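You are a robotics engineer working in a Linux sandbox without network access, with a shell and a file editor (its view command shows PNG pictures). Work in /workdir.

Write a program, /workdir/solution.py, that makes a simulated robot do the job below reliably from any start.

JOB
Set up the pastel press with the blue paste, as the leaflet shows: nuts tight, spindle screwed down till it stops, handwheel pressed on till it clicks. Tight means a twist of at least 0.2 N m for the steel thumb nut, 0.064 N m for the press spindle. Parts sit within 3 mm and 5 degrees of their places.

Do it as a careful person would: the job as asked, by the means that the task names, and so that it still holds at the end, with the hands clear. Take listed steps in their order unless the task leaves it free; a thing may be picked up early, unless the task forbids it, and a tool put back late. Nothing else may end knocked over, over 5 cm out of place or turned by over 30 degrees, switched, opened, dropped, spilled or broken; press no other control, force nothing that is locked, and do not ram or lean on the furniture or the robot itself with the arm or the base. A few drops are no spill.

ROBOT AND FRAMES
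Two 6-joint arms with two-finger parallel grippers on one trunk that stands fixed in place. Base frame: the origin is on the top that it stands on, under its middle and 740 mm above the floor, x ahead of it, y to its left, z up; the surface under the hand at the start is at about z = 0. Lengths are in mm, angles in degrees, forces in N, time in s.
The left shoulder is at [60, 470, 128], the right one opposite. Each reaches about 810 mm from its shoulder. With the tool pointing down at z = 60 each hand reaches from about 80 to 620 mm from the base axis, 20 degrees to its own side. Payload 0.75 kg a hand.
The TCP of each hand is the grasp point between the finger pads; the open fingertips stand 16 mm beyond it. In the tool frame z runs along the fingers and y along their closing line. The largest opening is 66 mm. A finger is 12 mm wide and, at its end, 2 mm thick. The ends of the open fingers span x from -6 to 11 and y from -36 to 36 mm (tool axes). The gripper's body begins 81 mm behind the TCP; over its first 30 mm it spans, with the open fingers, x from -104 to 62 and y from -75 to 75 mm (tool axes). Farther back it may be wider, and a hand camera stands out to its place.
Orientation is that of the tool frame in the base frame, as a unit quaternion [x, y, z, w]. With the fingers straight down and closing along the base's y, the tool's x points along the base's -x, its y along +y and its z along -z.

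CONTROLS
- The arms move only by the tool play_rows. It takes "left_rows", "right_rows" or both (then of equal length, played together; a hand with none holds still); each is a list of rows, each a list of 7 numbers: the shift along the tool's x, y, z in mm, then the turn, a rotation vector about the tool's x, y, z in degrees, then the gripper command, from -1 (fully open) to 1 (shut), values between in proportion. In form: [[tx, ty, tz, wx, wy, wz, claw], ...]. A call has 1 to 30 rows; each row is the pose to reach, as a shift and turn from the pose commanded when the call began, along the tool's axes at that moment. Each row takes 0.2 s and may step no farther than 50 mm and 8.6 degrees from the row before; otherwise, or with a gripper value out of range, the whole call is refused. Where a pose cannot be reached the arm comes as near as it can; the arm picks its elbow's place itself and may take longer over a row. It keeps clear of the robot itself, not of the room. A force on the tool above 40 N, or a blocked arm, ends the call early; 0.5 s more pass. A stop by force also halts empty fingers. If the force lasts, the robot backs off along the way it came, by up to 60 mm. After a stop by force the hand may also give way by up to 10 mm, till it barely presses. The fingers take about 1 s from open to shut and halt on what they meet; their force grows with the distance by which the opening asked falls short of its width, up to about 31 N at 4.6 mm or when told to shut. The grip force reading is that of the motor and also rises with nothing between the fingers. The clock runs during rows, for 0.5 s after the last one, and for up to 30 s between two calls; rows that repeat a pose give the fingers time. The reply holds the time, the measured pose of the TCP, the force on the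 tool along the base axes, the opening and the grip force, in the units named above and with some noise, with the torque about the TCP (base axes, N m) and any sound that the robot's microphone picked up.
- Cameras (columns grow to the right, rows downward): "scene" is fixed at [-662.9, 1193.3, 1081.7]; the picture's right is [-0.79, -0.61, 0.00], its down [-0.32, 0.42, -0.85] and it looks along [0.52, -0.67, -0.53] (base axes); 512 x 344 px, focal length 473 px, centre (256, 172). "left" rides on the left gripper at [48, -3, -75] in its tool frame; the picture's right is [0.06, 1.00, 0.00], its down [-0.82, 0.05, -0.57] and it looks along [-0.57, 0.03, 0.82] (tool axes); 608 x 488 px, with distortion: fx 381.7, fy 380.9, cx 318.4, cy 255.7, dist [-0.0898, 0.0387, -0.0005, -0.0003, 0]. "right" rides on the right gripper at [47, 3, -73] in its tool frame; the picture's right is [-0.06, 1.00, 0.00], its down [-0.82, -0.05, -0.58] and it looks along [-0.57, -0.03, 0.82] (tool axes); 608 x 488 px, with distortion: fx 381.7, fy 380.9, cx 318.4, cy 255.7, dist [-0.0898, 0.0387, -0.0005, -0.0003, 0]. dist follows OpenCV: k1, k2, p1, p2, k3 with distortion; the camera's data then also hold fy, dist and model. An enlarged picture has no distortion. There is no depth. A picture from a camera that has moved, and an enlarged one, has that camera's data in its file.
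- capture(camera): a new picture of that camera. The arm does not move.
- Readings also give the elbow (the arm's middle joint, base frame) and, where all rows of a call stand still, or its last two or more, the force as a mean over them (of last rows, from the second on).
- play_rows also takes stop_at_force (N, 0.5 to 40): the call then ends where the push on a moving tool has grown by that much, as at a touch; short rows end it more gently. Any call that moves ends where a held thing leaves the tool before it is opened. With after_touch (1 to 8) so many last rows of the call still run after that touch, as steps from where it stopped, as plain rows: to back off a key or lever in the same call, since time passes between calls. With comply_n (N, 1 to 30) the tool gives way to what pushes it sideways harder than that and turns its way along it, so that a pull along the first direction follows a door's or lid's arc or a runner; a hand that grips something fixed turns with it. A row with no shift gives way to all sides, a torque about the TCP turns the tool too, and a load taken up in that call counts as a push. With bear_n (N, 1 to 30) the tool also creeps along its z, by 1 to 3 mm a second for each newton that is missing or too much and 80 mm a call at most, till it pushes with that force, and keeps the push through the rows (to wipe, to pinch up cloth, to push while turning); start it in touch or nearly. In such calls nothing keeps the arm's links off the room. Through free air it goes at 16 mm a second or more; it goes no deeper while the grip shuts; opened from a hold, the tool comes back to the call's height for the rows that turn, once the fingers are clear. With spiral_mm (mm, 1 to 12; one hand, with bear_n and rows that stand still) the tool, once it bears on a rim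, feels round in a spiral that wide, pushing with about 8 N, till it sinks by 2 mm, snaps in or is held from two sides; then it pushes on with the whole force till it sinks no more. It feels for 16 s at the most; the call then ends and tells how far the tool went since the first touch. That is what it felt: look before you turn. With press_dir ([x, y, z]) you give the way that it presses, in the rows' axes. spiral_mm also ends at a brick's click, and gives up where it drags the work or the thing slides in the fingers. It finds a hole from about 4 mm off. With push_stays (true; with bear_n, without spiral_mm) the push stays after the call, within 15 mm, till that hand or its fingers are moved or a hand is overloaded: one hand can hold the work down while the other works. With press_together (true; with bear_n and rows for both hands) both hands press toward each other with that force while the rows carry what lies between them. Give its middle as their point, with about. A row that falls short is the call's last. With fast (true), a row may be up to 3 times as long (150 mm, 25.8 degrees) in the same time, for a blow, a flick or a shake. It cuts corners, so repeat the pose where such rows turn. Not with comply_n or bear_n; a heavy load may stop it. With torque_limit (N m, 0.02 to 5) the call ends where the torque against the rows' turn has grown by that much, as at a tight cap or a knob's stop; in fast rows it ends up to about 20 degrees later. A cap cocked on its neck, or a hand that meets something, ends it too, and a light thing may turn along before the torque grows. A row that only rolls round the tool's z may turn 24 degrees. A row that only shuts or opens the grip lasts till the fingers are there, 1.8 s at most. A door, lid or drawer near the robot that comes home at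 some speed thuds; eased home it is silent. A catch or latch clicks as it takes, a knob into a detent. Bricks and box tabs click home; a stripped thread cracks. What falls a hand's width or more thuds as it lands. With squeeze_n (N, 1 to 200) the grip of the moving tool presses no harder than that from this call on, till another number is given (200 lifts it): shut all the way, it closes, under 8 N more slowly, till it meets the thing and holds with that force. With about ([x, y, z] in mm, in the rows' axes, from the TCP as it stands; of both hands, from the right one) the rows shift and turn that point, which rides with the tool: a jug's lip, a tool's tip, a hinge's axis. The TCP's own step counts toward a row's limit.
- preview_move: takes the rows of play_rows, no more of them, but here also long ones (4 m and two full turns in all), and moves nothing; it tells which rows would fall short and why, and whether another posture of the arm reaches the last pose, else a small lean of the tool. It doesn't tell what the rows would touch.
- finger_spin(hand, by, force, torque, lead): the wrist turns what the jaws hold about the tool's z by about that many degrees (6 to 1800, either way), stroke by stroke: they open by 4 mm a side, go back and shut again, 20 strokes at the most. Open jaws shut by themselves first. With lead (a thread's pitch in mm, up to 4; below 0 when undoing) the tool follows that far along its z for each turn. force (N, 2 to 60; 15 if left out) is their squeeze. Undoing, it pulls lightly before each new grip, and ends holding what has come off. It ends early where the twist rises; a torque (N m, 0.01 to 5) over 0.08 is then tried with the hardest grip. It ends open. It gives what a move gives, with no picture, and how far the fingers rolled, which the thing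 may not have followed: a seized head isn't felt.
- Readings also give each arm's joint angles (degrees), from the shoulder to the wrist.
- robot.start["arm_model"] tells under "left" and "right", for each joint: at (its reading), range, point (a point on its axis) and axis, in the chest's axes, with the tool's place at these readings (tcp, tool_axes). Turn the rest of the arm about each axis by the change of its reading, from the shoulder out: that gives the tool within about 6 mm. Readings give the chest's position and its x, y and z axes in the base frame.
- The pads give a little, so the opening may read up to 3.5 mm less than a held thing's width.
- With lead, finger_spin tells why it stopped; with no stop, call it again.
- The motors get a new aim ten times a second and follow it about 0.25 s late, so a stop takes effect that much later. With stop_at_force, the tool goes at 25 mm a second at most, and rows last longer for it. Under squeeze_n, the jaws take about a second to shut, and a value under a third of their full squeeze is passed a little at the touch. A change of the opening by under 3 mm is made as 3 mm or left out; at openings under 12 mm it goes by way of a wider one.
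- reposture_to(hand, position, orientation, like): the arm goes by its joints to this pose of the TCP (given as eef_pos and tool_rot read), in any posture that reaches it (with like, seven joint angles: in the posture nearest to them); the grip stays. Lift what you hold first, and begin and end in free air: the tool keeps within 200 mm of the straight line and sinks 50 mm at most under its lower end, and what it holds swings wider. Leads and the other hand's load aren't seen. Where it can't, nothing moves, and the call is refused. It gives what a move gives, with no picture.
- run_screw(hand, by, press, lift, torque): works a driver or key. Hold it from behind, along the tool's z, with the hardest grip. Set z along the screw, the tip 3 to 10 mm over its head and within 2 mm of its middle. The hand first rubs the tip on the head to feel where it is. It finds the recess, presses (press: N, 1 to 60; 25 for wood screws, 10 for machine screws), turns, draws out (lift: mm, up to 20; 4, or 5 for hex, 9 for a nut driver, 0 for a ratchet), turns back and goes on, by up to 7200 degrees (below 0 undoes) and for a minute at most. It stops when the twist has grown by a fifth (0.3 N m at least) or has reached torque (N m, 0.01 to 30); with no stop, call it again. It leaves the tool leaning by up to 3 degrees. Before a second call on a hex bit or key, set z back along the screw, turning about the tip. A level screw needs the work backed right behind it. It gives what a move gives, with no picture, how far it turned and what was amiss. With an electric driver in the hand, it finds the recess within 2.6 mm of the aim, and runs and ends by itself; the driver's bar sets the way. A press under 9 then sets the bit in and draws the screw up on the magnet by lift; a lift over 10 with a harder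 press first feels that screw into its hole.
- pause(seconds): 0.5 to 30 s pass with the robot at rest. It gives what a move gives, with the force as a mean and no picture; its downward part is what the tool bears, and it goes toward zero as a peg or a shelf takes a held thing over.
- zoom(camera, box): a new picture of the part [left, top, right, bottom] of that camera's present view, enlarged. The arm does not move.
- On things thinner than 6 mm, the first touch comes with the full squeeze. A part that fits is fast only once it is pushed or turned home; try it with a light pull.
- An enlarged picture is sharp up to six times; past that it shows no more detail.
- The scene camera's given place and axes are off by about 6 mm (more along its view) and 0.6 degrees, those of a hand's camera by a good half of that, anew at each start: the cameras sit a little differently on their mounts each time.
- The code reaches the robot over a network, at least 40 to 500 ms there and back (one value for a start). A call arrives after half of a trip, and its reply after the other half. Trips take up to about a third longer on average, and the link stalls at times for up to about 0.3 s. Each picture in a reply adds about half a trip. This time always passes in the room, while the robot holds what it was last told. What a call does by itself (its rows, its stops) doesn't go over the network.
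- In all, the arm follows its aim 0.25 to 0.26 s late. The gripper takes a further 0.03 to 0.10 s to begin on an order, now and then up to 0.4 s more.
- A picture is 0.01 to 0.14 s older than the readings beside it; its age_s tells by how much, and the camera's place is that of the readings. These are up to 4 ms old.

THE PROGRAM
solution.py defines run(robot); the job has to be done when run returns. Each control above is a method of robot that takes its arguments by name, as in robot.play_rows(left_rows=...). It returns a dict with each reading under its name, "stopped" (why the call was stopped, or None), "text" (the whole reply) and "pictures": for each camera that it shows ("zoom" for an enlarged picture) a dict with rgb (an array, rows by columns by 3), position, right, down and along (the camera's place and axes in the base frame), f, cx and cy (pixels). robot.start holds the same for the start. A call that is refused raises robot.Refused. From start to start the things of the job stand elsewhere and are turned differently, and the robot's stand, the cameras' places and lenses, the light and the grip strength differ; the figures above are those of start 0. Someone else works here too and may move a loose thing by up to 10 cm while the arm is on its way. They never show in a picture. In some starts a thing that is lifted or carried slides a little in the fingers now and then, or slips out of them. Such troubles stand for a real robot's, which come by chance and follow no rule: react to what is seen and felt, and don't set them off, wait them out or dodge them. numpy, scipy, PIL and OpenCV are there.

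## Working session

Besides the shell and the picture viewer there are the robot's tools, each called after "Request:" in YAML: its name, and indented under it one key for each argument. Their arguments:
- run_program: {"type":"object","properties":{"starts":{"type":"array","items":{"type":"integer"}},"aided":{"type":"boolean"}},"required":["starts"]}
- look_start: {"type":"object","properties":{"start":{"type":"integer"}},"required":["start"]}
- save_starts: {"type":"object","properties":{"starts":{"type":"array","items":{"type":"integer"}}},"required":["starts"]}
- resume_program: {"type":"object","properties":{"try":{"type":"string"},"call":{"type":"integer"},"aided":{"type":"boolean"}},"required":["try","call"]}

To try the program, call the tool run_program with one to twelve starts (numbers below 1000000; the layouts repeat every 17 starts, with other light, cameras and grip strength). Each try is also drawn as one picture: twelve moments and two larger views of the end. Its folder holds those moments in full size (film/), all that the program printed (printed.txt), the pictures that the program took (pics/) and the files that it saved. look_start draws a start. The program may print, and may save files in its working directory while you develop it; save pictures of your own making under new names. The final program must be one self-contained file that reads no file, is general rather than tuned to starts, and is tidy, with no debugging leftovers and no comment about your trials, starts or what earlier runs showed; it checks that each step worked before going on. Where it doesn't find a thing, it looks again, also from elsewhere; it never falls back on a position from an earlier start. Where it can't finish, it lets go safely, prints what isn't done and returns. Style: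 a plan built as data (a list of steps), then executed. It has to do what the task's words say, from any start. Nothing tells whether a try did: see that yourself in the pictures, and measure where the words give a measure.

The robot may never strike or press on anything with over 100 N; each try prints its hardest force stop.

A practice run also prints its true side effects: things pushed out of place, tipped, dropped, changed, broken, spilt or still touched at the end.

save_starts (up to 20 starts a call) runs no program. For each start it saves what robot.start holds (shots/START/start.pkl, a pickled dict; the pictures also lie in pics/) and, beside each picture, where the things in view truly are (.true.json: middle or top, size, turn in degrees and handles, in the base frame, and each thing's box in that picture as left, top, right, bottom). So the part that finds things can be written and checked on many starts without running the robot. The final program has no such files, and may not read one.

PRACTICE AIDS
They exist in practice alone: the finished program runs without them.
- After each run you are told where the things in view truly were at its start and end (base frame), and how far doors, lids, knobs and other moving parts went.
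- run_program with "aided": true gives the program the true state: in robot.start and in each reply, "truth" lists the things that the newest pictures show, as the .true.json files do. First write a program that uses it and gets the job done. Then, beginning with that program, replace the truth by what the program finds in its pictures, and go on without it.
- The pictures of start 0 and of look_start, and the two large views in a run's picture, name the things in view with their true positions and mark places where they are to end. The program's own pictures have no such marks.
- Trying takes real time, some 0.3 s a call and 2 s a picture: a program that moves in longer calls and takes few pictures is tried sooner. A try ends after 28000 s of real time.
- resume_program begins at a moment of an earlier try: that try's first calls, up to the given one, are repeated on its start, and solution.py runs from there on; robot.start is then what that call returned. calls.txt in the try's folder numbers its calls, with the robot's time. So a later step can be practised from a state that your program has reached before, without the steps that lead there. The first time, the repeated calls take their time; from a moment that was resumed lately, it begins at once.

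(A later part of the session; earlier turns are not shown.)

```bash
cd /workdir && ls && wc -l src/*.py dev/*.py tools/* && cat src/00_head.py src/10_shapes.py
```

```text
dev
pics
runs
shots
solution.py
src
start0
tmp
tools
    88 src/00_head.py
   205 src/10_shapes.py
   130 src/20_kin.py
   191 src/30_view.py
    76 src/40_calib.py
   205 src/50_arm.py
   174 src/55_room.py
   254 src/60_eyes.py
    42 src/65_plan.py
   109 src/70_reach.py
   257 src/80_work.py
    25 dev/aims.py
    21 dev/devrun.py
    39 dev/fiterr.py
    32 dev/fiterr2.py
    33 dev/fitfinger.py
    87 dev/fitpress.py
    50 dev/hooks.py
    17 dev/kin0.py
    73 dev/lib0.py
    14 dev/logs.py
  1731 dev/prog.py
    18 dev/rec.py
    58 dev/replay.py
    19 dev/scenepress.py
    64 dev/vis0.py
    25 dev/world.py
     2 tools/build.sh
    14 tools/calls.py
     3 tools/lg.sh
    18 tools/mont.py
    21 tools/plot.py
  4095 total
"""Set up the pastel press with the blue paste, in the leaflet's order.

The arms' readings are off by degrees, so both arms are first calibrated on the press itself.
Every part is then found by colour, measured by fitting its outline, and put in place by the
steps listed in PLAN. Lengths are in mm, angles in degrees, poses are 4 x 4 matrices.
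"""
from collections import namedtuple
from dataclasses import dataclass, field
from functools import lru_cache, partial

import cv2
import numpy as np
from scipy.sparse.csgraph import dijkstra
from scipy.spatial.transform import Rotation


from hooks import log, show, checkpoint  #D
class Trouble(Exception):
    """Something did not go as intended; the step may be tried again."""


# ---------------------------------------------------------------- geometry

UP = np.array([0.0, 0.0, 1.0])
norm = np.linalg.norm


def vec(*values):
    return np.array(values, float)


def pose(R=None, p=(0, 0, 0)):
    T = np.eye(4)
    T[:3, 3] = p
    if R is not None:
        T[:3, :3] = R
    return T


def shift(x, y, z):
    return pose(None, (x, y, z))


def turn(x, y, z):
    return pose(cv2.Rodrigues(np.radians(vec(x, y, z)))[0])


def twist(x):
    return shift(*x[:3]) @ turn(*x[3:])


def untwist(T):
    return np.r_[T[:3, 3], Rotation.from_matrix(T[:3, :3]).as_rotvec(degrees=True)]


def inv(T):
    return pose(T[:3, :3].T, -T[:3, :3].T @ T[:3, 3])


def apply(T, points):
    return np.asarray(points, float) @ T[:3, :3].T + T[:3, 3]


def flat(x, y, yaw, z=0.0):
    return shift(x, y, z) @ turn(0, 0, yaw)


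def raised(T, height):
    return shift(0, 0, height) @ T


def heading(direction):
    return np.degrees(np.arctan2(direction[1], direction[0]))


def tilt(T):
    return np.degrees(np.arccos(np.clip(T[2, 2], -1, 1)))


def wrap(angle, period=360.0):
    return (angle + period / 2) % period - period / 2


def between(start, end, share):
    """The pose that lies the given share of the straight way from start to end."""
    return start @ twist(untwist(inv(start) @ end) * share)


# ---------------------------------------------------------------- shapes

def edge_line(a, b, step):
    a, b = np.asarray(a, float), np.asarray(b, float)
    n = max(2, int(norm(b - a) / step))
    return a + ((np.arange(n) + 0.5) / n)[:, None] * (b - a), np.tile((b - a) / norm(b - a), (n, 1))


def edge_circle(x, y, r, z, step):
    a = np.linspace(0, 2 * np.pi, max(12, int(2 * np.pi * r / step)), endpoint=False)
    return np.c_[x + r * np.cos(a), y + r * np.sin(a), z + 0 * a], np.c_[-np.sin(a), np.cos(a), 0 * a]


def crosses(planes, points, rays):
    """Which of the stretches points .. points + rays pass through the convex body n . p < d."""
    rate = rays @ planes[:, :3].T
    at = (planes[:, 3] - points @ planes[:, :3].T) / np.where(abs(rate) < 1e-9, 1e-9, rate)
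    return np.where(rate <= -1e-9, at, 0).max(1, initial=0) < np.where(rate > -1e-9, at, 1).min(1, initial=1)


@dataclass(frozen=True)
class Drum:
    """An upright cylinder. Its drawn edges: t(op rim), b(ottom rim), s(ides)."""
    r: float
    z0: float
    z1: float
    drawn: str = 'tbs'
    x: float = 0.0
    y: float = 0.0

    def edges(self, eye, step):
        lines = [edge_circle(self.x, self.y, self.r, z, step)
                 for letter, z in (('t', self.z1), ('b', self.z0)) if letter in self.drawn]
        away = eye[:2] - (self.x, self.y)
        if 's' in self.drawn and norm(away) > self.r * 1.05:
            for sign in (1, -1):
                a = np.arctan2(away[1], away[0]) + sign * np.arccos(self.r / norm(away))
                x, y = self.x + self.r * np.cos(a), self.y + self.r * np.sin(a)
                lean = norm(away) / norm(eye - (self.x, self.y, self.z1))
                lines.append(edge_line((x, y, self.z0), (x, y, self.z1), step / lean))
        return lines

    def hides(self, points, rays):
        if self.z1 - self.z0 < 0.7:
            return np.zeros(len(points), bool)
        off = points[:, :2] - (self.x, self.y)
        a, b = (rays[:, :2] ** 2).sum(1) + 1e-9, (off * rays[:, :2]).sum(1)
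        root = np.sqrt(np.maximum(b * b - a * ((off ** 2).sum(1) - (self.r - 0.3) ** 2), 0))
        ends = (vec(self.z0 + 0.3, self.z1 - 0.3) - points[:, 2:]) / (rays[:, 2:] + 1e-9)
        enter, leave = np.maximum((-b - root) / a, ends.min(1)), np.minimum((-b + root) / a, ends.max(1))
        return np.maximum(enter, 0) < np.minimum(leave, 1)

    def bounds(self):
        """Middle, half sizes and the radius by which the outline is rounded."""
        return vec(self.x, self.y, (self.z0 + self.z1) / 2), vec(0, 0, (self.z1 - self.z0) / 2), self.r

    def hull(self):
        levels = np.linspace(self.z0, self.z1, 2 + int((self.z1 - self.z0) / 7))
        rims = [edge_circle(self.x, self.y, self.r, z, 10)[0] for z in levels]
        return np.vstack(rims + [(self.x, self.y, z) for z in levels])


@dataclass(frozen=True)
class Block:
    """A box. Its drawn edges: t(op), b(ottom), s(ides), or the o(utline) of a box with rounded edges."""
    x0: float
    x1: float
    y0: float
    y1: float
    z0: float
    z1: float
    drawn: str = 'tbs'

    def corners(self):
        return np.array([(self.x0, self.y0), (self.x1, self.y0), (self.x1, self.y1), (self.x0, self.y1)], float)

    def edges(self, eye, step):
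        lines = []
        for a, b in zip(self.corners(), np.roll(self.corners(), -1, 0)):
            along = (b - a) / norm(b - a)
            if 's' in self.drawn:
                lines.append(edge_line((*a, self.z0), (*a, self.z1), step))
            levels = [vec(0, 0, z) for letter, z in (('t', self.z1), ('b', self.z0)) if letter in self.drawn]
            if 'o' in self.drawn:
                out, r = vec(along[1], -along[0]), 1.5
                before = (eye[:2] - a) @ out
                grazing = vec(eye[2], -before) / np.hypot(eye[2], before)
                levels.append(vec(*out * r * (grazing[0] - 1), (r if before > -r else self.z1 - r) + r * grazing[1]))
            lines += [edge_line(vec(*a + 3 * along, 0) + level, vec(*b - 3 * along, 0) + level, step)
                      for level in levels]
        return lines

    def hides(self, points, rays):
        reach = vec(self.x1, self.y1, self.z1, -self.x0, -self.y0, -self.z0) - 0.3
        return crosses(np.c_[np.r_[np.eye(3), -np.eye(3)], reach], points, rays)

    def bounds(self):
        low, high = vec(self.x0, self.y0, self.z0), vec(self.x1, self.y1, self.z1)
        return (low + high) / 2, (high - low) / 2, 0.0

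    def hull(self):
        middle, half, _ = self.bounds()
        grid = np.stack(np.meshgrid(*(np.linspace(-1, 1, 2 + int(size / 6)) for size in half)), -1).reshape(-1, 3)
        return middle + half * grid[abs(grid).max(1) == 1]


@dataclass(frozen=True)
class Finger:
    """One finger in the tool frame, at the given opening."""
    opening: float
    sign: int

    def edges(self, eye, step):
        ends = (((7.6, -0.12, 16.3), (-0.2, -0.12, 16.3)), ((9.0, 2.92, 14.3), (13.1, 11.44, -5.7)),
                ((-1.96, 0.08, 14.3), (-15.68, 3.92, -23.7)))
        return [edge_line(*(np.add(pair, (0, self.opening / 2, 0)) * (1, self.sign, 1)), 1.0) for pair in ends]

    def hides(self, points, rays):
        planes = np.array([(0, 0, 1, 17.2), (1, 0, 0.25, 13.5), (-1, 0, 0.361, 8.1), (0, -1, -0.1, -0.8),
                           (0, 1, 0.43, 10.0), (0, 0, -1, 60)])
        mirror = (1, self.sign, 1)
        return crosses(planes, points * mirror - (0, self.opening / 2, 0), rays * mirror)

    def hull(self):
        return np.array([(x, self.sign * (self.opening / 2 + y), z) for z in (16, 10, 3, -5, -14, -24, -35, -46, -56, -66)
                         for x in np.linspace(max(0.361 * z - 8, -27), min(13.5 - 0.25 * z, 27), 3 if z > -20 else 5)
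                         for y in np.linspace(0, min(9.7 - 0.4 * z, 30), 2 if z > -20 else 4)])


def ring(r, z, x=0.0, y=0.0):
    return Drum(r, z, z, 't', x, y)


def hull(solids):
    """Points all over the surface of some solids."""
    return np.vstack([solid.hull() for solid in solids])


POST_Y, SHOULDER_Z, STUD_Z = 58.0, 156.0, 184.0

SHAPES = {
    'press': [Block(-90, 50.1, -95.1, 95.1, 0, 7.8, 'o'), Block(-38, 38, -73, 73, 0, 41, ''),
              Block(-40, 40, -75, 75, 40, 49.5, 't'), ring(11.4, 49.5),
              *[Drum(7.9, 49.5, SHOULDER_Z, 'ts', 0, y) for y in (-POST_Y, POST_Y)],
              *[Drum(3.8, SHOULDER_Z, STUD_Z - 3, 's', 0, y) for y in (-POST_Y, POST_Y)],
              *[Drum(3, STUD_Z - 3, STUD_Z, '', 0, y) for y in (-POST_Y, POST_Y)],
              *[ring(4.15, 8.1, x, y) for x in (-78.1, 38.5) for y in (-84.2, 84.2)]],
    'tray': [Block(-54.7, 54.7, -25.1, 25.1, 0, 16, 't')],
    'die': [Drum(10, 0, 12, 's'), Drum(25, 12, 20), Drum(19.8, 20, 30), Drum(18, 30, 32, 't'), ring(11, 32)],
    'barrel': [Drum(24.9, 0, 69, 'bs'), Drum(24.2, 69, 70, 't'), ring(20.2, 70)],
    'slug': [Drum(16, 0, 3, ''), Drum(19, 3, 43), Drum(16, 43, 46, 't')],
    'piston': [Drum(17.8, 0, 1.5, ''), Drum(19.3, 1.5, 17), Drum(11, 17, 31, 's'), Drum(10, 31, 32, 't')],
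    'yoke': [Block(-75, 75, -17, 17, 0, 14), Drum(13.7, 14, 22), ring(6.6, 22), ring(4.8, 14, -POST_Y),
             ring(4.8, 14, POST_Y)],
    'nut': [Drum(8, 0, 4, ''), Drum(13, 4, 14.2, 'bs'), Drum(12.7, 14.2, 15, 't'), ring(4.3, 15)],
    'spindle': [Drum(4.7, 0, 8, 'bs'), Drum(5.7, 8, 46, 's'), Drum(13.6, 46, 60), Drum(5, 60, 71.5, 's'),
                Drum(3.5, 71.5, 73, 't')],
    'handwheel': [Drum(12, 0, 4, ''), Drum(28.3, 4, 16), ring(20.9, 16), Drum(12, 16, 18, '')],
    'holder': [Block(-25, 25, -25, 25, 0, 32), ring(6.7, 32)],
    'leaflet': [Block(0, 285, -213, 213, -120, 0)],
}


@dataclass(eq=False)
class Thing:
    """Something in the room. state: 'fixed', 'loose' (on the table), 'held' or 'fitted' (on the press)."""
    kind: str
    pose: np.ndarray
    state: str = 'loose'
    solids: list = field(default_factory=list)

    def __post_init__(self):
        self.solids = self.solids or SHAPES[self.kind]

    @property
    def at(self):
        return self.pose[:3, 3]

    @property
    def top(self):
        return apply(self.pose, hull(self.solids))[:, 2].max()


# The face by which each thing is found from above: a rectangle of half sizes x, y, grown by a radius.
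Face = namedtuple('Face', 'colour height x y radius hole')
FACES = {
    'leaflet': Face('table', 0, 8, 210, 0, 0),
    'holder': Face('wood', 32, 25, 25, 0, 0),
    'tray': Face('plain', 8, 53, 24, 0, 0),
    'die': Face('brass', 20, 0, 0, 25, 0),
    'barrel': Face('grey', 70, 0, 0, 24.6, 20.2),
    'slug': Face('blue', 35, 0, 0, 19, 0),
    'piston': Face('grey', 19, 0, 0, 19.5, 0),
    'yoke': Face('red', 14, 75, 17, 0, 0),
    'nut': Face('grey', 15, 0, 0, 13, 4.3),
    'spindle': Face('grey', 60, 0, 0, 13.5, 0),
    'handwheel': Face('black', 14, 0, 0, 28.6, 0),
}


def standing(kind, x, y, yaw):
    """A thing that stands on the table the right way up."""
    return Thing(kind, flat(x, y, yaw) @ (shift(-10, 0, 0) @ turn(0, -70, 0) if kind == 'leaflet' else np.eye(4)))
```

```bash
cd /workdir && cat src/20_kin.py src/30_view.py
```

```text
# ---------------------------------------------------------------- arm model

SHOULDERS = {'left': vec(60, 470, 127.7), 'right': vec(60, -470, 127.7)}
LINKS = np.array([(0, 0, 0), (0, 0, 0), (59.55, 0, 300.1), (0, 0, 200), (0, 0, 100), (0, 0, 199.5)])
JOINT_AXES = (2, 1, 1, 2, 1, 2)
LOWEST, HIGHEST = vec(-170, -95, 27, -120, 14, -171), vec(170, 67, 168, 120, 124.5, 171)
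LINK_MASSES = ((1, (20, 0, 200), 0.8), (2, (0, 0, 105), 0.3), (3, (0, 0, 50), 0.4), (5, (0, 0, -100), 0.9))


def link_frames(joints):
    """The six link frames (the last is the tool) about the shoulder, for each row of joint angles."""
    angles = np.radians(np.atleast_2d(joints))
    frames = np.tile(np.eye(4), (len(angles), 6, 1, 1))
    frames[:, :, :3, 3] = LINKS
    for i, axis in enumerate(JOINT_AXES):
        a, b = (axis + 1) % 3, (axis + 2) % 3
        frames[:, i, a, a] = frames[:, i, b, b] = np.cos(angles[:, i])
        frames[:, i, b, a], frames[:, i, a, b] = np.sin(angles[:, i]), -np.sin(angles[:, i])
        if i:
            frames[:, i] = frames[:, i - 1] @ frames[:, i]
    return frames


def solve_joints(tools):
    """Joint angles, elbow up, for tool poses about the shoulder; out of reach the arm is left straight."""
    wrist = tools[:, :3, 3] - LINKS[5, 2] * tools[:, :3, 2]
    upper, lower, knee = norm(LINKS[2]), 300.0, np.arctan2(LINKS[2, 0], LINKS[2, 2])
    bend = np.arccos(np.clip(((wrist ** 2).sum(1) - upper ** 2 - lower ** 2) / (2 * upper * lower), -1, 1))
    joints = np.zeros((len(tools), 6))
    joints[:, 0] = np.arctan2(wrist[:, 1], wrist[:, 0])
    joints[:, 1] = (np.arctan2(norm(wrist[:, :2], axis=1), wrist[:, 2]) - knee
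                    - np.arctan2(lower * np.sin(bend), upper + lower * np.cos(bend)))
    joints[:, 2] = bend + knee
    R = link_frames(np.degrees(joints))[:, 2, :3, :3].transpose(0, 2, 1) @ tools[:, :3, :3]
    joints[:, 3] = np.arctan2(R[:, 1, 2], R[:, 0, 2])
    joints[:, 4] = np.arccos(np.clip(R[:, 2, 2], -1, 1))
    joints[:, 5] = np.arctan2(R[:, 2, 1], -R[:, 2, 0])
    return np.degrees(joints)


def joint_room(joints):
    """Degrees left to the nearest joint limit; below zero where a posture cannot be taken."""
    camera_to_forearm = np.maximum(97 - joints[..., 4], 143 - abs(joints[..., 5]))
    return np.minimum(np.minimum(joints - LOWEST, HIGHEST - joints).min(-1), camera_to_forearm)


def turning_effect(axes, origins, point):
    """Columns of shift and turn of a point for one degree about each of the axes."""
    return np.c_[np.radians(np.cross(axes, point - origins)), axes].T


def frame_effect(frame, point):
    """Columns of shift and turn of a point for a unit twist of the frame that carries it."""
    return np.c_[np.r_[frame[:3, :3], np.zeros((3, 3))], turning_effect(frame[:3, :3].T, frame[:3, 3], point)]


def joint_effect(frames, point):
    return turning_effect(frames[range(6), :3, JOINT_AXES], frames[:, :3, 3], point)


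def gravity_torques(joints):
    frames = link_frames(joints)
    torques = np.zeros((len(frames), 6))
    for link, centre, mass in LINK_MASSES:
        levers = (frames[:, link] @ vec(*centre, 1))[:, None, :3] - frames[:, :link + 1, :3, 3]
        axes = frames[:, range(link + 1), :3, JOINT_AXES[:link + 1]].transpose(1, 0, 2)
        torques[:, :link + 1] += (axes[..., 1] * levers[..., 0] - axes[..., 0] * levers[..., 1]) * mass * 9.81e-3
    return torques


class ArmModel:
    """Where tool and camera truly are for given motor angles.

    errors has a row each for joint zeros, sag per N m, joint scale, the arm's footing and the camera's mount.
    """
    SPREAD = np.array([(1.5, 1, 1, 4, 2, 5), (0, .05, .1, .3, .3, 0), (.002,) * 6, (3, 4, 2, .35, .35, 0),
                       (2.2, 2.2, 6, .25, .25, .25)]) + 1e-6
    MIDDLE = vec(0, 10, 70, 0, 100, 0)

    def __init__(self, side, mount):
        self.shoulder = shift(*SHOULDERS[side])
        self.read_mount = mount
        self.errors = np.zeros((5, 6))

    @property
    def footing(self):
        return self.shoulder @ twist(self.errors[3])

    @property
    def mount(self):
        return self.read_mount @ twist(self.errors[4])

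    def deflection(self, joints):
        return self.errors[0] + self.errors[1] * gravity_torques(joints) + self.errors[2] * (joints - self.MIDDLE)

    def frames(self, joints):
        return self.footing @ link_frames(joints + self.deflection(joints))

    def tool(self, joints):
        return self.frames(joints)[0, 5]

    def read_tool(self, joints):
        return self.shoulder @ link_frames(joints)[0, 5]

    def joints_for(self, tools):
        """Motor angles that truly bring the tool to a pose, or to each of many."""
        tools = np.asarray(tools)
        true = solve_joints(inv(self.footing) @ tools.reshape(-1, 4, 4))
        return (true - self.deflection(true - self.errors[0])).reshape(*tools.shape[:-2], 6)

    def sharpened(self, joints, read_tool, trust=1.0):
        """Rounded joint readings, improved with the tool pose that was read."""
        joints, rounded = joints.copy(), joints
        weights = vec(1, 1, 1, 9, 9, 9)
        for _ in range(2):
            frames = self.shoulder @ link_frames(joints)[0]
            J = joint_effect(frames, frames[5, :3, 3])
            miss = np.r_[(read_tool - frames[5])[:3, 3], untwist(read_tool @ inv(frames[5]))[3:]]
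            joints += np.linalg.solve(J.T * weights @ J + 9 * trust * np.eye(6),
                                      J.T @ (weights * miss) + 9 * trust * (rounded - joints))
        return joints

    def error_effect(self, joints, point, in_hand):
        """How a point that rides with the camera moves with each entry of errors."""
        frames = self.frames(joints)[0]
        J = joint_effect(frames, point)
        arm = np.c_[J, J * gravity_torques(joints), J * (joints - self.MIDDLE), frame_effect(self.footing, point)]
        return np.c_[arm * (not in_hand), frame_effect(frames[5] @ self.mount, point)]


# ---------------------------------------------------------------- pictures

Fit = namedtuple('Fit', 'pose weight slope score count')


def ramp(value, low, high):
    return np.clip((value - low) / (high - low), 0, 1)


def sample(image, pixels, border=cv2.BORDER_REPLICATE):
    pixels = pixels.astype(np.float32)
    return cv2.remap(image, pixels[..., 0], pixels[..., 1], cv2.INTER_LINEAR, borderMode=border)


class View:
    """A picture from a hand camera, with the posture in which it was taken."""

    def __init__(self, picture, model, joints, opening):
        self.rgb, self.model, self.joints = picture['rgb'], model, joints
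        self.focal = vec(picture['f'], picture.get('fy', picture['f']))
        self.centre = vec(picture['cx'], picture['cy']) - 0.5
        self.lens = np.array(picture.get('dist', np.zeros(5)), float)
        self.fingers = [Finger(opening, 1), Finger(opening, -1)]
        self.robot = []

    @property
    def smooth(self):
        return cv2.GaussianBlur(self.rgb.astype(np.float32), (0, 0), 0.7)

    @property
    @lru_cache(maxsize=6)
    def lab(self):
        return cv2.cvtColor(self.smooth / 255, cv2.COLOR_RGB2Lab)

    @property
    @lru_cache(maxsize=2)
    def colours(self):
        """Maps from 0 to 1 of where the picture has each named colour, judged against the table's own."""
        return colour_maps(self.smooth, self.open_pixels())

    @property
    def tool(self):
        return self.model.tool(self.joints)

    @property
    def camera(self):
        return self.tool @ self.model.mount

    def project(self, points):
        xy = points[..., :2] / np.maximum(points[..., 2:], 1.0)
        r2 = np.minimum((xy ** 2).sum(-1, keepdims=True), 2.0)
        x, y = np.clip(xy[..., :1], -2, 2), np.clip(xy[..., 1:], -2, 2)
        k1, k2, p1, p2 = self.lens[:4]
        skew = np.concatenate([2 * p1 * x * y + p2 * (r2 + 2 * x * x), p1 * (r2 + 2 * y * y) + 2 * p2 * x * y], -1)
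        return (xy * (1 + k1 * r2 + k2 * r2 * r2) + skew) * self.focal + self.centre

    def rays(self, pixels):
        K = np.array([(self.focal[0], 0, self.centre[0]), (0, self.focal[1], self.centre[1]), (0, 0, 1)])
        xy = cv2.undistortPoints(np.array(pixels, float).reshape(-1, 1, 2), K, self.lens).reshape(-1, 2)
        return np.c_[xy, np.ones(len(xy))]

    def on_level(self, pixels, height):
        """Where the rays through the pixels meet a level plane."""
        camera = self.camera
        rays = self.rays(pixels) @ camera[:3, :3].T
        return camera[:3, 3] + rays * (height - camera[2, 3]) / np.minimum(rays[:, 2:], -0.05)

    def sees(self, points, blockers):
        """Which points (camera frame) are in the picture and behind none of the (solids, pose) blockers."""
        pixels = self.project(points)
        seen = (points[:, 2] > 20) & (pixels > 4).all(1) & (pixels < np.subtract(self.rgb.shape[1::-1], 5)).all(1)
        for solids, place in blockers:
            back = inv(place)
            local = apply(back, points[seen])
            seen[seen] = ~np.any([solid.hides(local, back[:3, 3] - local) for solid in solids], 0)
        return seen

    def outline(self, solids, place, blockers):
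        """The visible edge points of a body at place (camera frame), with their pixels and normals."""
        step = max(0.6, 3.0 * norm(place[:3, 3]) / self.focal[0])
        lines = [line for solid in solids for line in solid.edges(inv(place)[:3, 3], step)]
        points, tangents = (np.vstack(column) for column in zip(*lines))
        own = [(solids, place)] if solids is not self.fingers else []
        seen = self.sees(apply(place, points), own + blockers)
        points, tangents = points[seen], tangents[seen]
        pixels = self.project(apply(place, points))
        normals = (self.project(apply(place, points + 0.1 * tangents)) - pixels)[:, ::-1] * (1, -1)
        return points, pixels, normals / (norm(normals, axis=1, keepdims=True) + 1e-12)

    def find_edges(self, pixels, normals, reach):
        """For each pixel, the distance along its normal to the likeliest edge, and how distinct that is."""
        steps = np.arange(-reach - 2, reach + 3)
        along = pixels[:, None] + steps[:, None] * normals[:, None]
        sideways = normals[:, None, ::-1] * (1.5, -1.5)
        profile = sum(sample(self.lab, along + k * sideways) for k in (-1, 0, 1)) / 3
        contrast = norm(profile[:, 2:] - profile[:, :-2], axis=-1)
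        a, b, c = contrast[:, :-2], contrast[:, 1:-1], contrast[:, 2:]
        peaks = np.where((b >= a) & (b > c), b, 0)
        offsets = steps[2:-2] + np.clip(0.5 * (a - c) / np.minimum(a - 2 * b + c, -1e-6), -0.5, 0.5)
        best = range(len(peaks)), (np.minimum(peaks, 12) * np.exp(-(offsets / reach) ** 2)).argmax(1)
        return offsets[best], ramp(peaks[best], 1.2, 6.0)

    def best_shift(self, pixels, normals, reach):
        """The shift in the picture, within reach, that lays an outline best on the edges."""
        steps = np.arange(-reach, reach + 0.1, 1.5)
        shifts = np.stack(np.meshgrid(steps, steps), -1).reshape(-1, 2)
        every = max(1, len(pixels) // 120)
        moved, across = pixels[::every] + shifts[:, None], 1.5 * normals[::every]
        contrast = norm(sample(self.lab, moved + across) - sample(self.lab, moved - across), axis=-1)
        return shifts[(np.minimum(contrast, 12).mean(1) * (1 - 0.1 * (shifts ** 2).sum(1) / reach ** 2)).argmax()]

    def edge_effect(self, place, points, normals):
        """How far each edge point moves along its normal (pixels) with a twist of its body."""
        seen = apply(place, points)
        pull = normals * self.focal / seen[:, 2:]
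        pull = np.c_[pull, -(pull * seen[:, :2]).sum(1) / seen[:, 2]] @ place[:3, :3]
        return np.c_[pull, np.radians(np.cross(points, pull))]

    def align(self, solids, guess, doubt, blockers):
        """Fit a body's outline to the picture, from a guess (camera frame) with covariance doubt."""
        firmness = np.linalg.inv(doubt + 1e-6 * np.eye(6))
        place, fit = guess, Fit(guess, np.zeros((6, 6)), np.zeros(6), 0.0, 0)
        points, pixels, normals = self.outline(solids, place, blockers)
        if len(points) < 12:
            return fit
        J = self.edge_effect(place, points, normals)
        spread = np.sqrt(np.percentile((J @ doubt * J).sum(1), 85))
        if spread > 1.5:
            move = normals @ self.best_shift(pixels, normals, min(3 * spread, 45))
            place = place @ twist(np.linalg.solve(J.T @ J * 4 / len(J) + firmness, J.T @ move * 4 / len(J)))
        for reach in [r for r in (12, 9, 6) if r < spread] + [4, 3, 2, 2]:
            points, pixels, normals = self.outline(solids, place, blockers)
            if len(points) < 12:
                break
            offsets, strength = self.find_edges(pixels, normals, reach)
            J, move = self.edge_effect(place, points, normals), np.zeros(6)
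            drift = firmness @ untwist(inv(guess) @ place)
            for scale in (0.6, 0.4, 0.3, 0.3):
                weights = strength / (1 + ((offsets - J @ move) / (scale * reach)) ** 2) ** 2 / (0.35 * reach) ** 2
                weight = J.T * weights @ J
                move = np.linalg.solve(weight + firmness, J.T @ (weights * offsets) - drift)
            place, misses = place @ twist(move), offsets - J @ move
            score = ((abs(misses) < 1.0) & (strength > 0.2)).mean()
            fit = Fit(place, weight, J.T @ (weights * misses), score, len(points))
        return fit

    def from_above(self, colour, xs, ys, height):
        """A colour map laid on a level grid, and the weight that the view has at each of its cells."""
        coarse = np.meshgrid(xs.reshape(-1, 4).mean(1), ys.reshape(-1, 4).mean(1), height, indexing='ij')
        points = apply(inv(self.camera), np.concatenate(coarse, -1))
        nearness = np.clip(points[..., 2:], 0, 1) * (300 / norm(points, axis=-1, keepdims=True)) ** 3
        fine = cv2.resize(np.dstack([self.project(points), nearness]).astype(np.float32), (len(ys), len(xs)))
        return [fine[..., 2] * sample(self.colours[name], fine, cv2.BORDER_CONSTANT) for name in (colour, 'room')]

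    def open_pixels(self):
        """A map of where the picture shows the room and not the fingers."""
        height, width = self.rgb.shape[:2]
        grid = np.stack(np.meshgrid(np.arange(1.5, width, 4), np.arange(1.5, height, 4)), -1)
        far = apply(self.model.mount, self.rays(grid) * 300)
        hidden = np.any([finger.hides(far, self.model.mount[:3, 3] - far) for finger in self.fingers], 0)
        hidden = cv2.resize(hidden.reshape(grid.shape[:2]).astype(np.uint8), (width, height))
        return 1 - cv2.dilate(hidden, np.ones((7, 7), np.uint8)).astype(np.float32)


def colour_maps(rgb, room):
    logs = np.log(rgb + 4)
    tones = np.stack([logs[..., 0] - logs[..., 1], logs[..., 2] - logs[..., 1], logs[..., 1]], -1)
    some = tones[::4, ::4][room[::4, ::4] > 0]
    table = vec(0.14, -0.29, 5.0)
    for width in (0.16, 0.1, 0.07):
        near = (norm(some[:, :2] - table[:2], axis=1) < width) & (some[:, 2] > 4.0)
        if near.sum() > 100:
            table = np.median(some[near], 0)
    red, blue, light = np.moveaxis(tones - table.astype(np.float32), -1, 0)
    colourless = ramp(blue, 0.6, 0.5) * ramp(red, -0.25, -0.18)
    plain = colourless * ramp(blue - red, 0.14, 0.24)
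    maps = {
        'room': 1.0,
        'table': ramp(np.hypot(red, blue), 0.16, 0.1) * ramp(light, -0.9, -0.7),
        'green': ramp(red, -0.18, -0.25) * ramp(blue, 0.5, 0.4) * ramp(blue, 0.03, 0.1),
        'plain': plain,
        'grey': plain * ramp(light, -0.65, -0.45),
        'black': colourless * ramp(blue - red, 0.03, 0.13) * ramp(light, -0.25, -0.7),
        'blue': ramp(blue, 0.55, 0.75),
        'red': ramp(red, 0.35, 0.5),
        'brass': ramp(blue, -0.35, -0.6) * ramp(red, 0.55, 0.4),
        'wood': ramp(red, 0.04, 0.08) * ramp(red, 0.45, 0.35) * ramp(blue, -0.45, -0.3),
    }
    return {name: (value * room).astype(np.float32) for name, value in maps.items()}
```

```bash
cd /workdir && cat src/40_calib.py src/50_arm.py
```

```text
# ---------------------------------------------------------------- calibration

Sighting = namedtuple('Sighting', 'model joints thing pose weight slope')


class Calibration:
    """A joint estimate of both arms' errors and of where the things on the table stand.

    It is the least-squares fit to all sightings; one whose thing is None shows the arm's own fingers.
    """
    SCATTER = vec(0.2, 0.2, 0.25, 0.04, 0.04, 0.04)

    def __init__(self, models):
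        self.models, self.things, self.sightings = list(models), [], []
        self.covariance = np.diag(np.tile(ArmModel.SPREAD.ravel() ** 2, 2))

    def predict(self, model, joints, thing):
        """Where the camera should see a thing, and how that changes with each unknown."""
        tool = model.tool(joints)
        place = tool if thing is None else thing.pose
        effect = np.zeros((6, 60 + 3 * len(self.things)))
        first = 30 * self.models.index(model)
        effect[:, first:first + 30] = -model.error_effect(joints, place[:3, 3], thing is None)
        if thing in self.things:
            first = 60 + 3 * self.things.index(thing)
            effect[:, first:first + 3] = np.eye(6)[:, (0, 1, 5)]
        return inv(tool @ model.mount) @ place, np.kron(np.eye(2), place[:3, :3].T) @ effect

    def expect(self, view, thing):
        """Where a view should show a thing, with the covariance of that."""
        place, effect = self.predict(view.model, view.joints, thing)
        return place, effect @ self.covariance @ effect.T + np.diag(self.SCATTER ** 2) * 9

    def add(self, view, thing, fit):
        if thing is not None and thing not in self.things:
            self.things.append(thing)
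        scatter = self.SCATTER * (1 if thing is None or thing.kind == 'press' else vec(2, 2, 6, 100, 100, 5))
        kept = np.eye(6) - fit.weight @ np.linalg.inv(fit.weight + np.diag(scatter ** -2.0))
        self.sightings.append(Sighting(view.model, view.joints, thing, fit.pose, kept @ fit.weight, kept @ fit.slope))
        self.solve()

    def forget(self, thing):
        """Keep what a thing has told about the arms, but no longer say where it is."""
        if thing in self.things:
            stand_in = Thing(thing.kind, thing.pose)
            self.things[self.things.index(thing)] = stand_in
            self.sightings = [s._replace(thing=stand_in) if s.thing is thing else s for s in self.sightings]

    def solve(self):
        firmness = np.r_[np.tile(ArmModel.SPREAD.ravel() ** -2.0, 2), np.full(3 * len(self.things), 1e-3)]
        for index, thing in enumerate(self.things):
            if is_round(thing) and tilt(thing.pose) < 5:
                firmness[62 + 3 * index] = 1e6
        for iteration in range(8):
            normal = np.diag(firmness)
            pull = -firmness * np.r_[np.ravel([m.errors for m in self.models]), np.zeros(3 * len(self.things))]
            for s in self.sightings:
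                place, effect = self.predict(s.model, s.joints, s.thing)
                miss = untwist(inv(s.pose) @ place)
                belief = 1 / (1 + miss @ s.weight @ miss / 40) if iteration > 1 or s is not self.sightings[-1] else 1
                normal += belief * effect.T @ s.weight @ effect
                pull += belief * effect.T @ (s.slope - s.weight @ miss)
            self.covariance = np.linalg.inv(normal)
            change = self.covariance @ pull
            for model, part in zip(self.models, change[:60].reshape(2, 5, 6)):
                model.errors += part
            for thing, (x, y, yaw) in zip(self.things, change[60:].reshape(-1, 3)):
                thing.pose = shift(*thing.at) @ flat(x, y, yaw) @ pose(thing.pose[:3, :3])
            if iteration > 1 and abs(change).max() < 0.02:
                break


def is_round(thing):
    return isinstance(thing.solids[0], Drum)


# ---------------------------------------------------------------- moving an arm

WIDE_OPEN = 66.0


def eased(count):
    """Shares of the way for so many rows, starting and ending gently."""
    speeds = np.minimum(np.minimum(np.arange(count), np.arange(count)[::-1]) + 0.7, 3)
    return np.cumsum(speeds) / speeds.sum()


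def row_count(start, end, step, angle=7.5):
    change = untwist(inv(start) @ end)
    return max(norm(change[:3]) / step, norm(change[3:]) / angle)


class Arm:
    """One arm: what it reads, what it was last told, and how to make it truly follow."""
    SAG = vec(0, -0.188, -0.1, -0.5, -0.3, 0)
    FRICTION, LOAD_FRICTION = vec(0.16, 0.58, 0.47, 0.16, 0.22, 0.2), vec(0, 0.08, 0, 0, 0, 0)

    def __init__(self, side, robot, readings):
        self.side, self.robot, self.readings = side, robot, readings
        self.signs = vec(-1, 1, 1, -1, 1, -1) if side == 'left' else np.ones(6)
        self.model = ArmModel(side, np.eye(4))
        self.command, self.anchored = self.model.read_tool(self.joints), False
        self.model.read_mount = inv(self.command) @ camera_pose(robot.start['pictures'][side])
        self.claw = 1 - 2 * min(self.opening / WIDE_OPEN, 1)
        self.trim = np.zeros(6)
        self.held, self.hold = None, None

    def reading(self, name):
        return np.array(self.readings[f'{self.side}_{name}'], float)

    @property
    def joints(self):
        read_tool = pose(Rotation.from_quat(self.reading('tool_rot')).as_matrix(), self.reading('eef_pos'))
        return self.model.sharpened(np.delete(self.reading('joint angles'), 2) * self.signs, read_tool)

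    @property
    def tool(self):
        return self.model.tool(self.joints)

    @property
    def opening(self):
        return float(self.reading('width'))

    def call(self, control, **arguments):
        reply = getattr(self.robot, control)(**arguments)
        self.readings.update(reply)
        if reply.get('stopped') or 'heard' in reply['text']: log('   !', reply.get('stopped'), [l for l in reply['text'].split(chr(10)) if 'heard' in l])  #D
        return reply

    def look(self):
        picture = self.robot.capture(camera=self.side)['pictures'][self.side]
        read_tool = camera_pose(picture) @ inv(self.model.read_mount)
        return View(picture, self.model, self.model.sharpened(self.joints, read_tool, 0.02), self.opening)

    def lead(self, joints, sense):
        """How far the motors' aim has to lie beyond the joints when these turn in the given sense."""
        torques = gravity_torques(joints).reshape(joints.shape)
        return self.trim + self.SAG * torques + (self.FRICTION + self.LOAD_FRICTION * abs(torques)) * sense

    def strain(self):
        """How far the motors' aim lies beyond the joints now."""
        return solve_joints((inv(self.model.shoulder) @ self.command)[None])[0] - self.joints

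    def anchor(self):
        """Tell the arm in absolute terms to stay where it is, so that its command is known exactly."""
        aim = self.joints + self.lead(self.joints, 0)
        command = self.model.read_tool(aim)
        try:
            self.call('reposture_to', hand=self.side, position=command[:3, 3].tolist(),
                      orientation=Rotation.from_matrix(command[:3, :3]).as_quat().tolist(),
                      like=np.insert(aim * self.signs, 2, 0).tolist())
        except self.robot.Refused:
            log('   ! anchor refused')  #D
            return
        self.command, self.anchored = command, True

    def play(self, commands, angle=8.3, **options):
        """Command tool poses, a row for each. Tells whether the arm went all the way."""
        poses = [self.command]
        for command in commands:
            count, last = int(row_count(poses[-1], command, 48, angle)) + 1, poses[-1]
            poses += [between(last, command, (k + 1) / count) for k in range(count)]
        for chunk in np.array_split(poses[1:], (len(poses) + 28) // 30):
            rows = [[*untwist(inv(self.command) @ command).round(4).tolist(), float(self.claw)] for command in chunk]
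            reply = self.call('play_rows', **{f'{self.side}_rows': rows}, **options)
            if reply['stopped'] or 'out of reach' in reply['text']:
                log('   ! cut short', reply['text'].split(chr(10))[-1][:200])  #D
                self.command, self.anchored = self.model.read_tool(self.joints), False
                self.check_load()
                return False
            self.command = chunk[-1]
            self.check_load()
        return True

    def has_load(self):
        return self.held is not None and self.opening > GRIPS[self.held.kind].width - 7

    def check_load(self):
        if self.held and not self.has_load():
            raise Trouble(f'the {self.held.kind} has left the fingers')

    def sweep(self, path, learning=0.7, **options):
        """Follow rows of joint angles, leading each joint by its sag and friction, and learn from how it ends."""
        if not self.anchored:
            self.anchor()
        joints = self.joints
        middle = self.lead(joints, 0)
        runs = [np.clip((self.strain() - middle) / (self.lead(joints, 1) - middle), -1, 1)]
        for step in np.diff(np.vstack([joints, path]), axis=0):
            runs.append(np.clip(np.where(step * runs[-1] < 0, np.clip(runs[-1], -1, 1), runs[-1]) + step / 0.1, -6, 6))
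        commands = [self.model.read_tool(aim) for aim in path + self.lead(path, np.clip(runs[1:], -1, 1))]
        if not self.play(commands + commands[-1:], **options):
            return False
        surprise = np.clip(self.strain() - self.lead(self.joints, np.sign(runs[-1])), -0.5, 0.5)
        self.trim += learning * surprise * (abs(runs[-1]) == 6)
        return True

    def line(self, *targets, step=12.0):
        """Move the tool straight to each pose in turn, by about step mm a row."""
        tools = [self.tool]
        for target in targets:
            start = tools[-1]
            tools += [between(start, target, share) for share in eased(int(row_count(start, target, step) + 2.5))]
        if not self.sweep(self.model.joints_for(tools[1:])):
            raise Trouble(f'the {self.side} hand was stopped on its way')

    def glide(self, *offsets, step=3.0):
        """Shift the command by each offset in turn. Rows that do not turn are followed most repeatably."""
        commands = [self.command]
        for offset in offsets:
            commands += [shift(*offset * share) @ commands[-1] for share in eased(int(norm(offset) / step + 1.5))]
        return self.play(commands[1:])

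    def first_in_reach(self, tools):
        in_reach = joint_room(self.model.joints_for(tools)) > 3
        return tools[np.argmax(in_reach) if in_reach.any() else -1]

    def drawn_back(self, tool, most):
        """A pose as far back along the fingers as the arm can go, up to so many mm."""
        return self.first_in_reach([tool @ shift(0, 0, -back) for back in range(most, 15, -5)])

    def run_up(self, tool):
        """A pose from which coming down to the given one takes up the joints' slack."""
        outward, sideways = turn(0, 0, self.model.joints_for(tool)[0])[:3, :2].T
        return self.first_in_reach([shift(*height * UP + 5 * sideways - inward * outward) @ tool
                                    for height in (30, 15, 5) for inward in (0, 8, 16, 24)])

    def come_down_to(self, tool):
        self.line(self.run_up(tool), tool)

    def settle(self, goal, point, within):
        """Bring a point of the tool within so many mm of a goal, each time coming down in just the same way."""
        run_up = (self.run_up(self.tool) - self.tool)[:3, 3]
        for attempt in range(8):
            miss = goal - apply(self.tool, point)
            log('   settle', -miss)  #D
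            if norm(miss[:2]) < within * (1 + 0.15 * attempt) and -4 < miss[2] < 2:
                return
            if not self.glide(miss + run_up, -run_up, step=10):
                break
        raise Trouble(f'the {self.side} arm does not come to rest where it should')

    def lower(self, height, force=4.5):
        """Go straight down to a height, or till something bears the tool. Gives what is left of the way."""
        force += max(self.reading('force')[2], 1.5)
        for _ in range(14):
            gap = self.tool[2, 3] - height
            log('   lower', gap, self.tool[:2, 3], self.reading('force'))  #D
            if gap < 0.9 or self.reading('force')[2] > force or not self.glide(-UP * np.clip(gap, 1.5, 7)):
                break
        return self.tool[2, 3] - height

    def swivel(self, start, pivot, angle, sink, pace, **options):
        """Set the jaws, then turn clockwise about an upright axis while sinking, by pace degrees a row."""
        if tilt(start) > 179:
            shares = np.r_[0, eased(int(abs(angle) / pace + 2.3))]
            return self.play([self.command @ twist(vec(0, 0, sink, 0, 0, angle) * s) for s in shares], 24, **options)
        self.play([self.command])
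        shares = eased(int(abs(angle) / min(pace, 7.5) + 2.3))
        return self.sweep(self.model.joints_for([screwed(start, pivot, angle * s, sink * s) for s in shares]), 0,
                          **options)

    def set_jaws(self, opening):
        """Choose the opening that the jaws take during the next move."""
        self.claw = 1 - 2 * np.clip(opening / WIDE_OPEN, 0, 1)

    def jaws(self, opening, **options):
        self.set_jaws(opening)
        self.play([self.command], **options)


def screwed(T, pivot, angle, sink):
    """A pose turned clockwise about the upright through a point, and lowered."""
    return shift(*pivot - sink * UP) @ turn(0, 0, -angle) @ shift(*-pivot) @ T


def camera_pose(picture):
    axes = np.array([picture[name] for name in ('right', 'down', 'along')], float).T
    return pose(Rotation.from_matrix(axes).as_matrix(), picture['position'])
```

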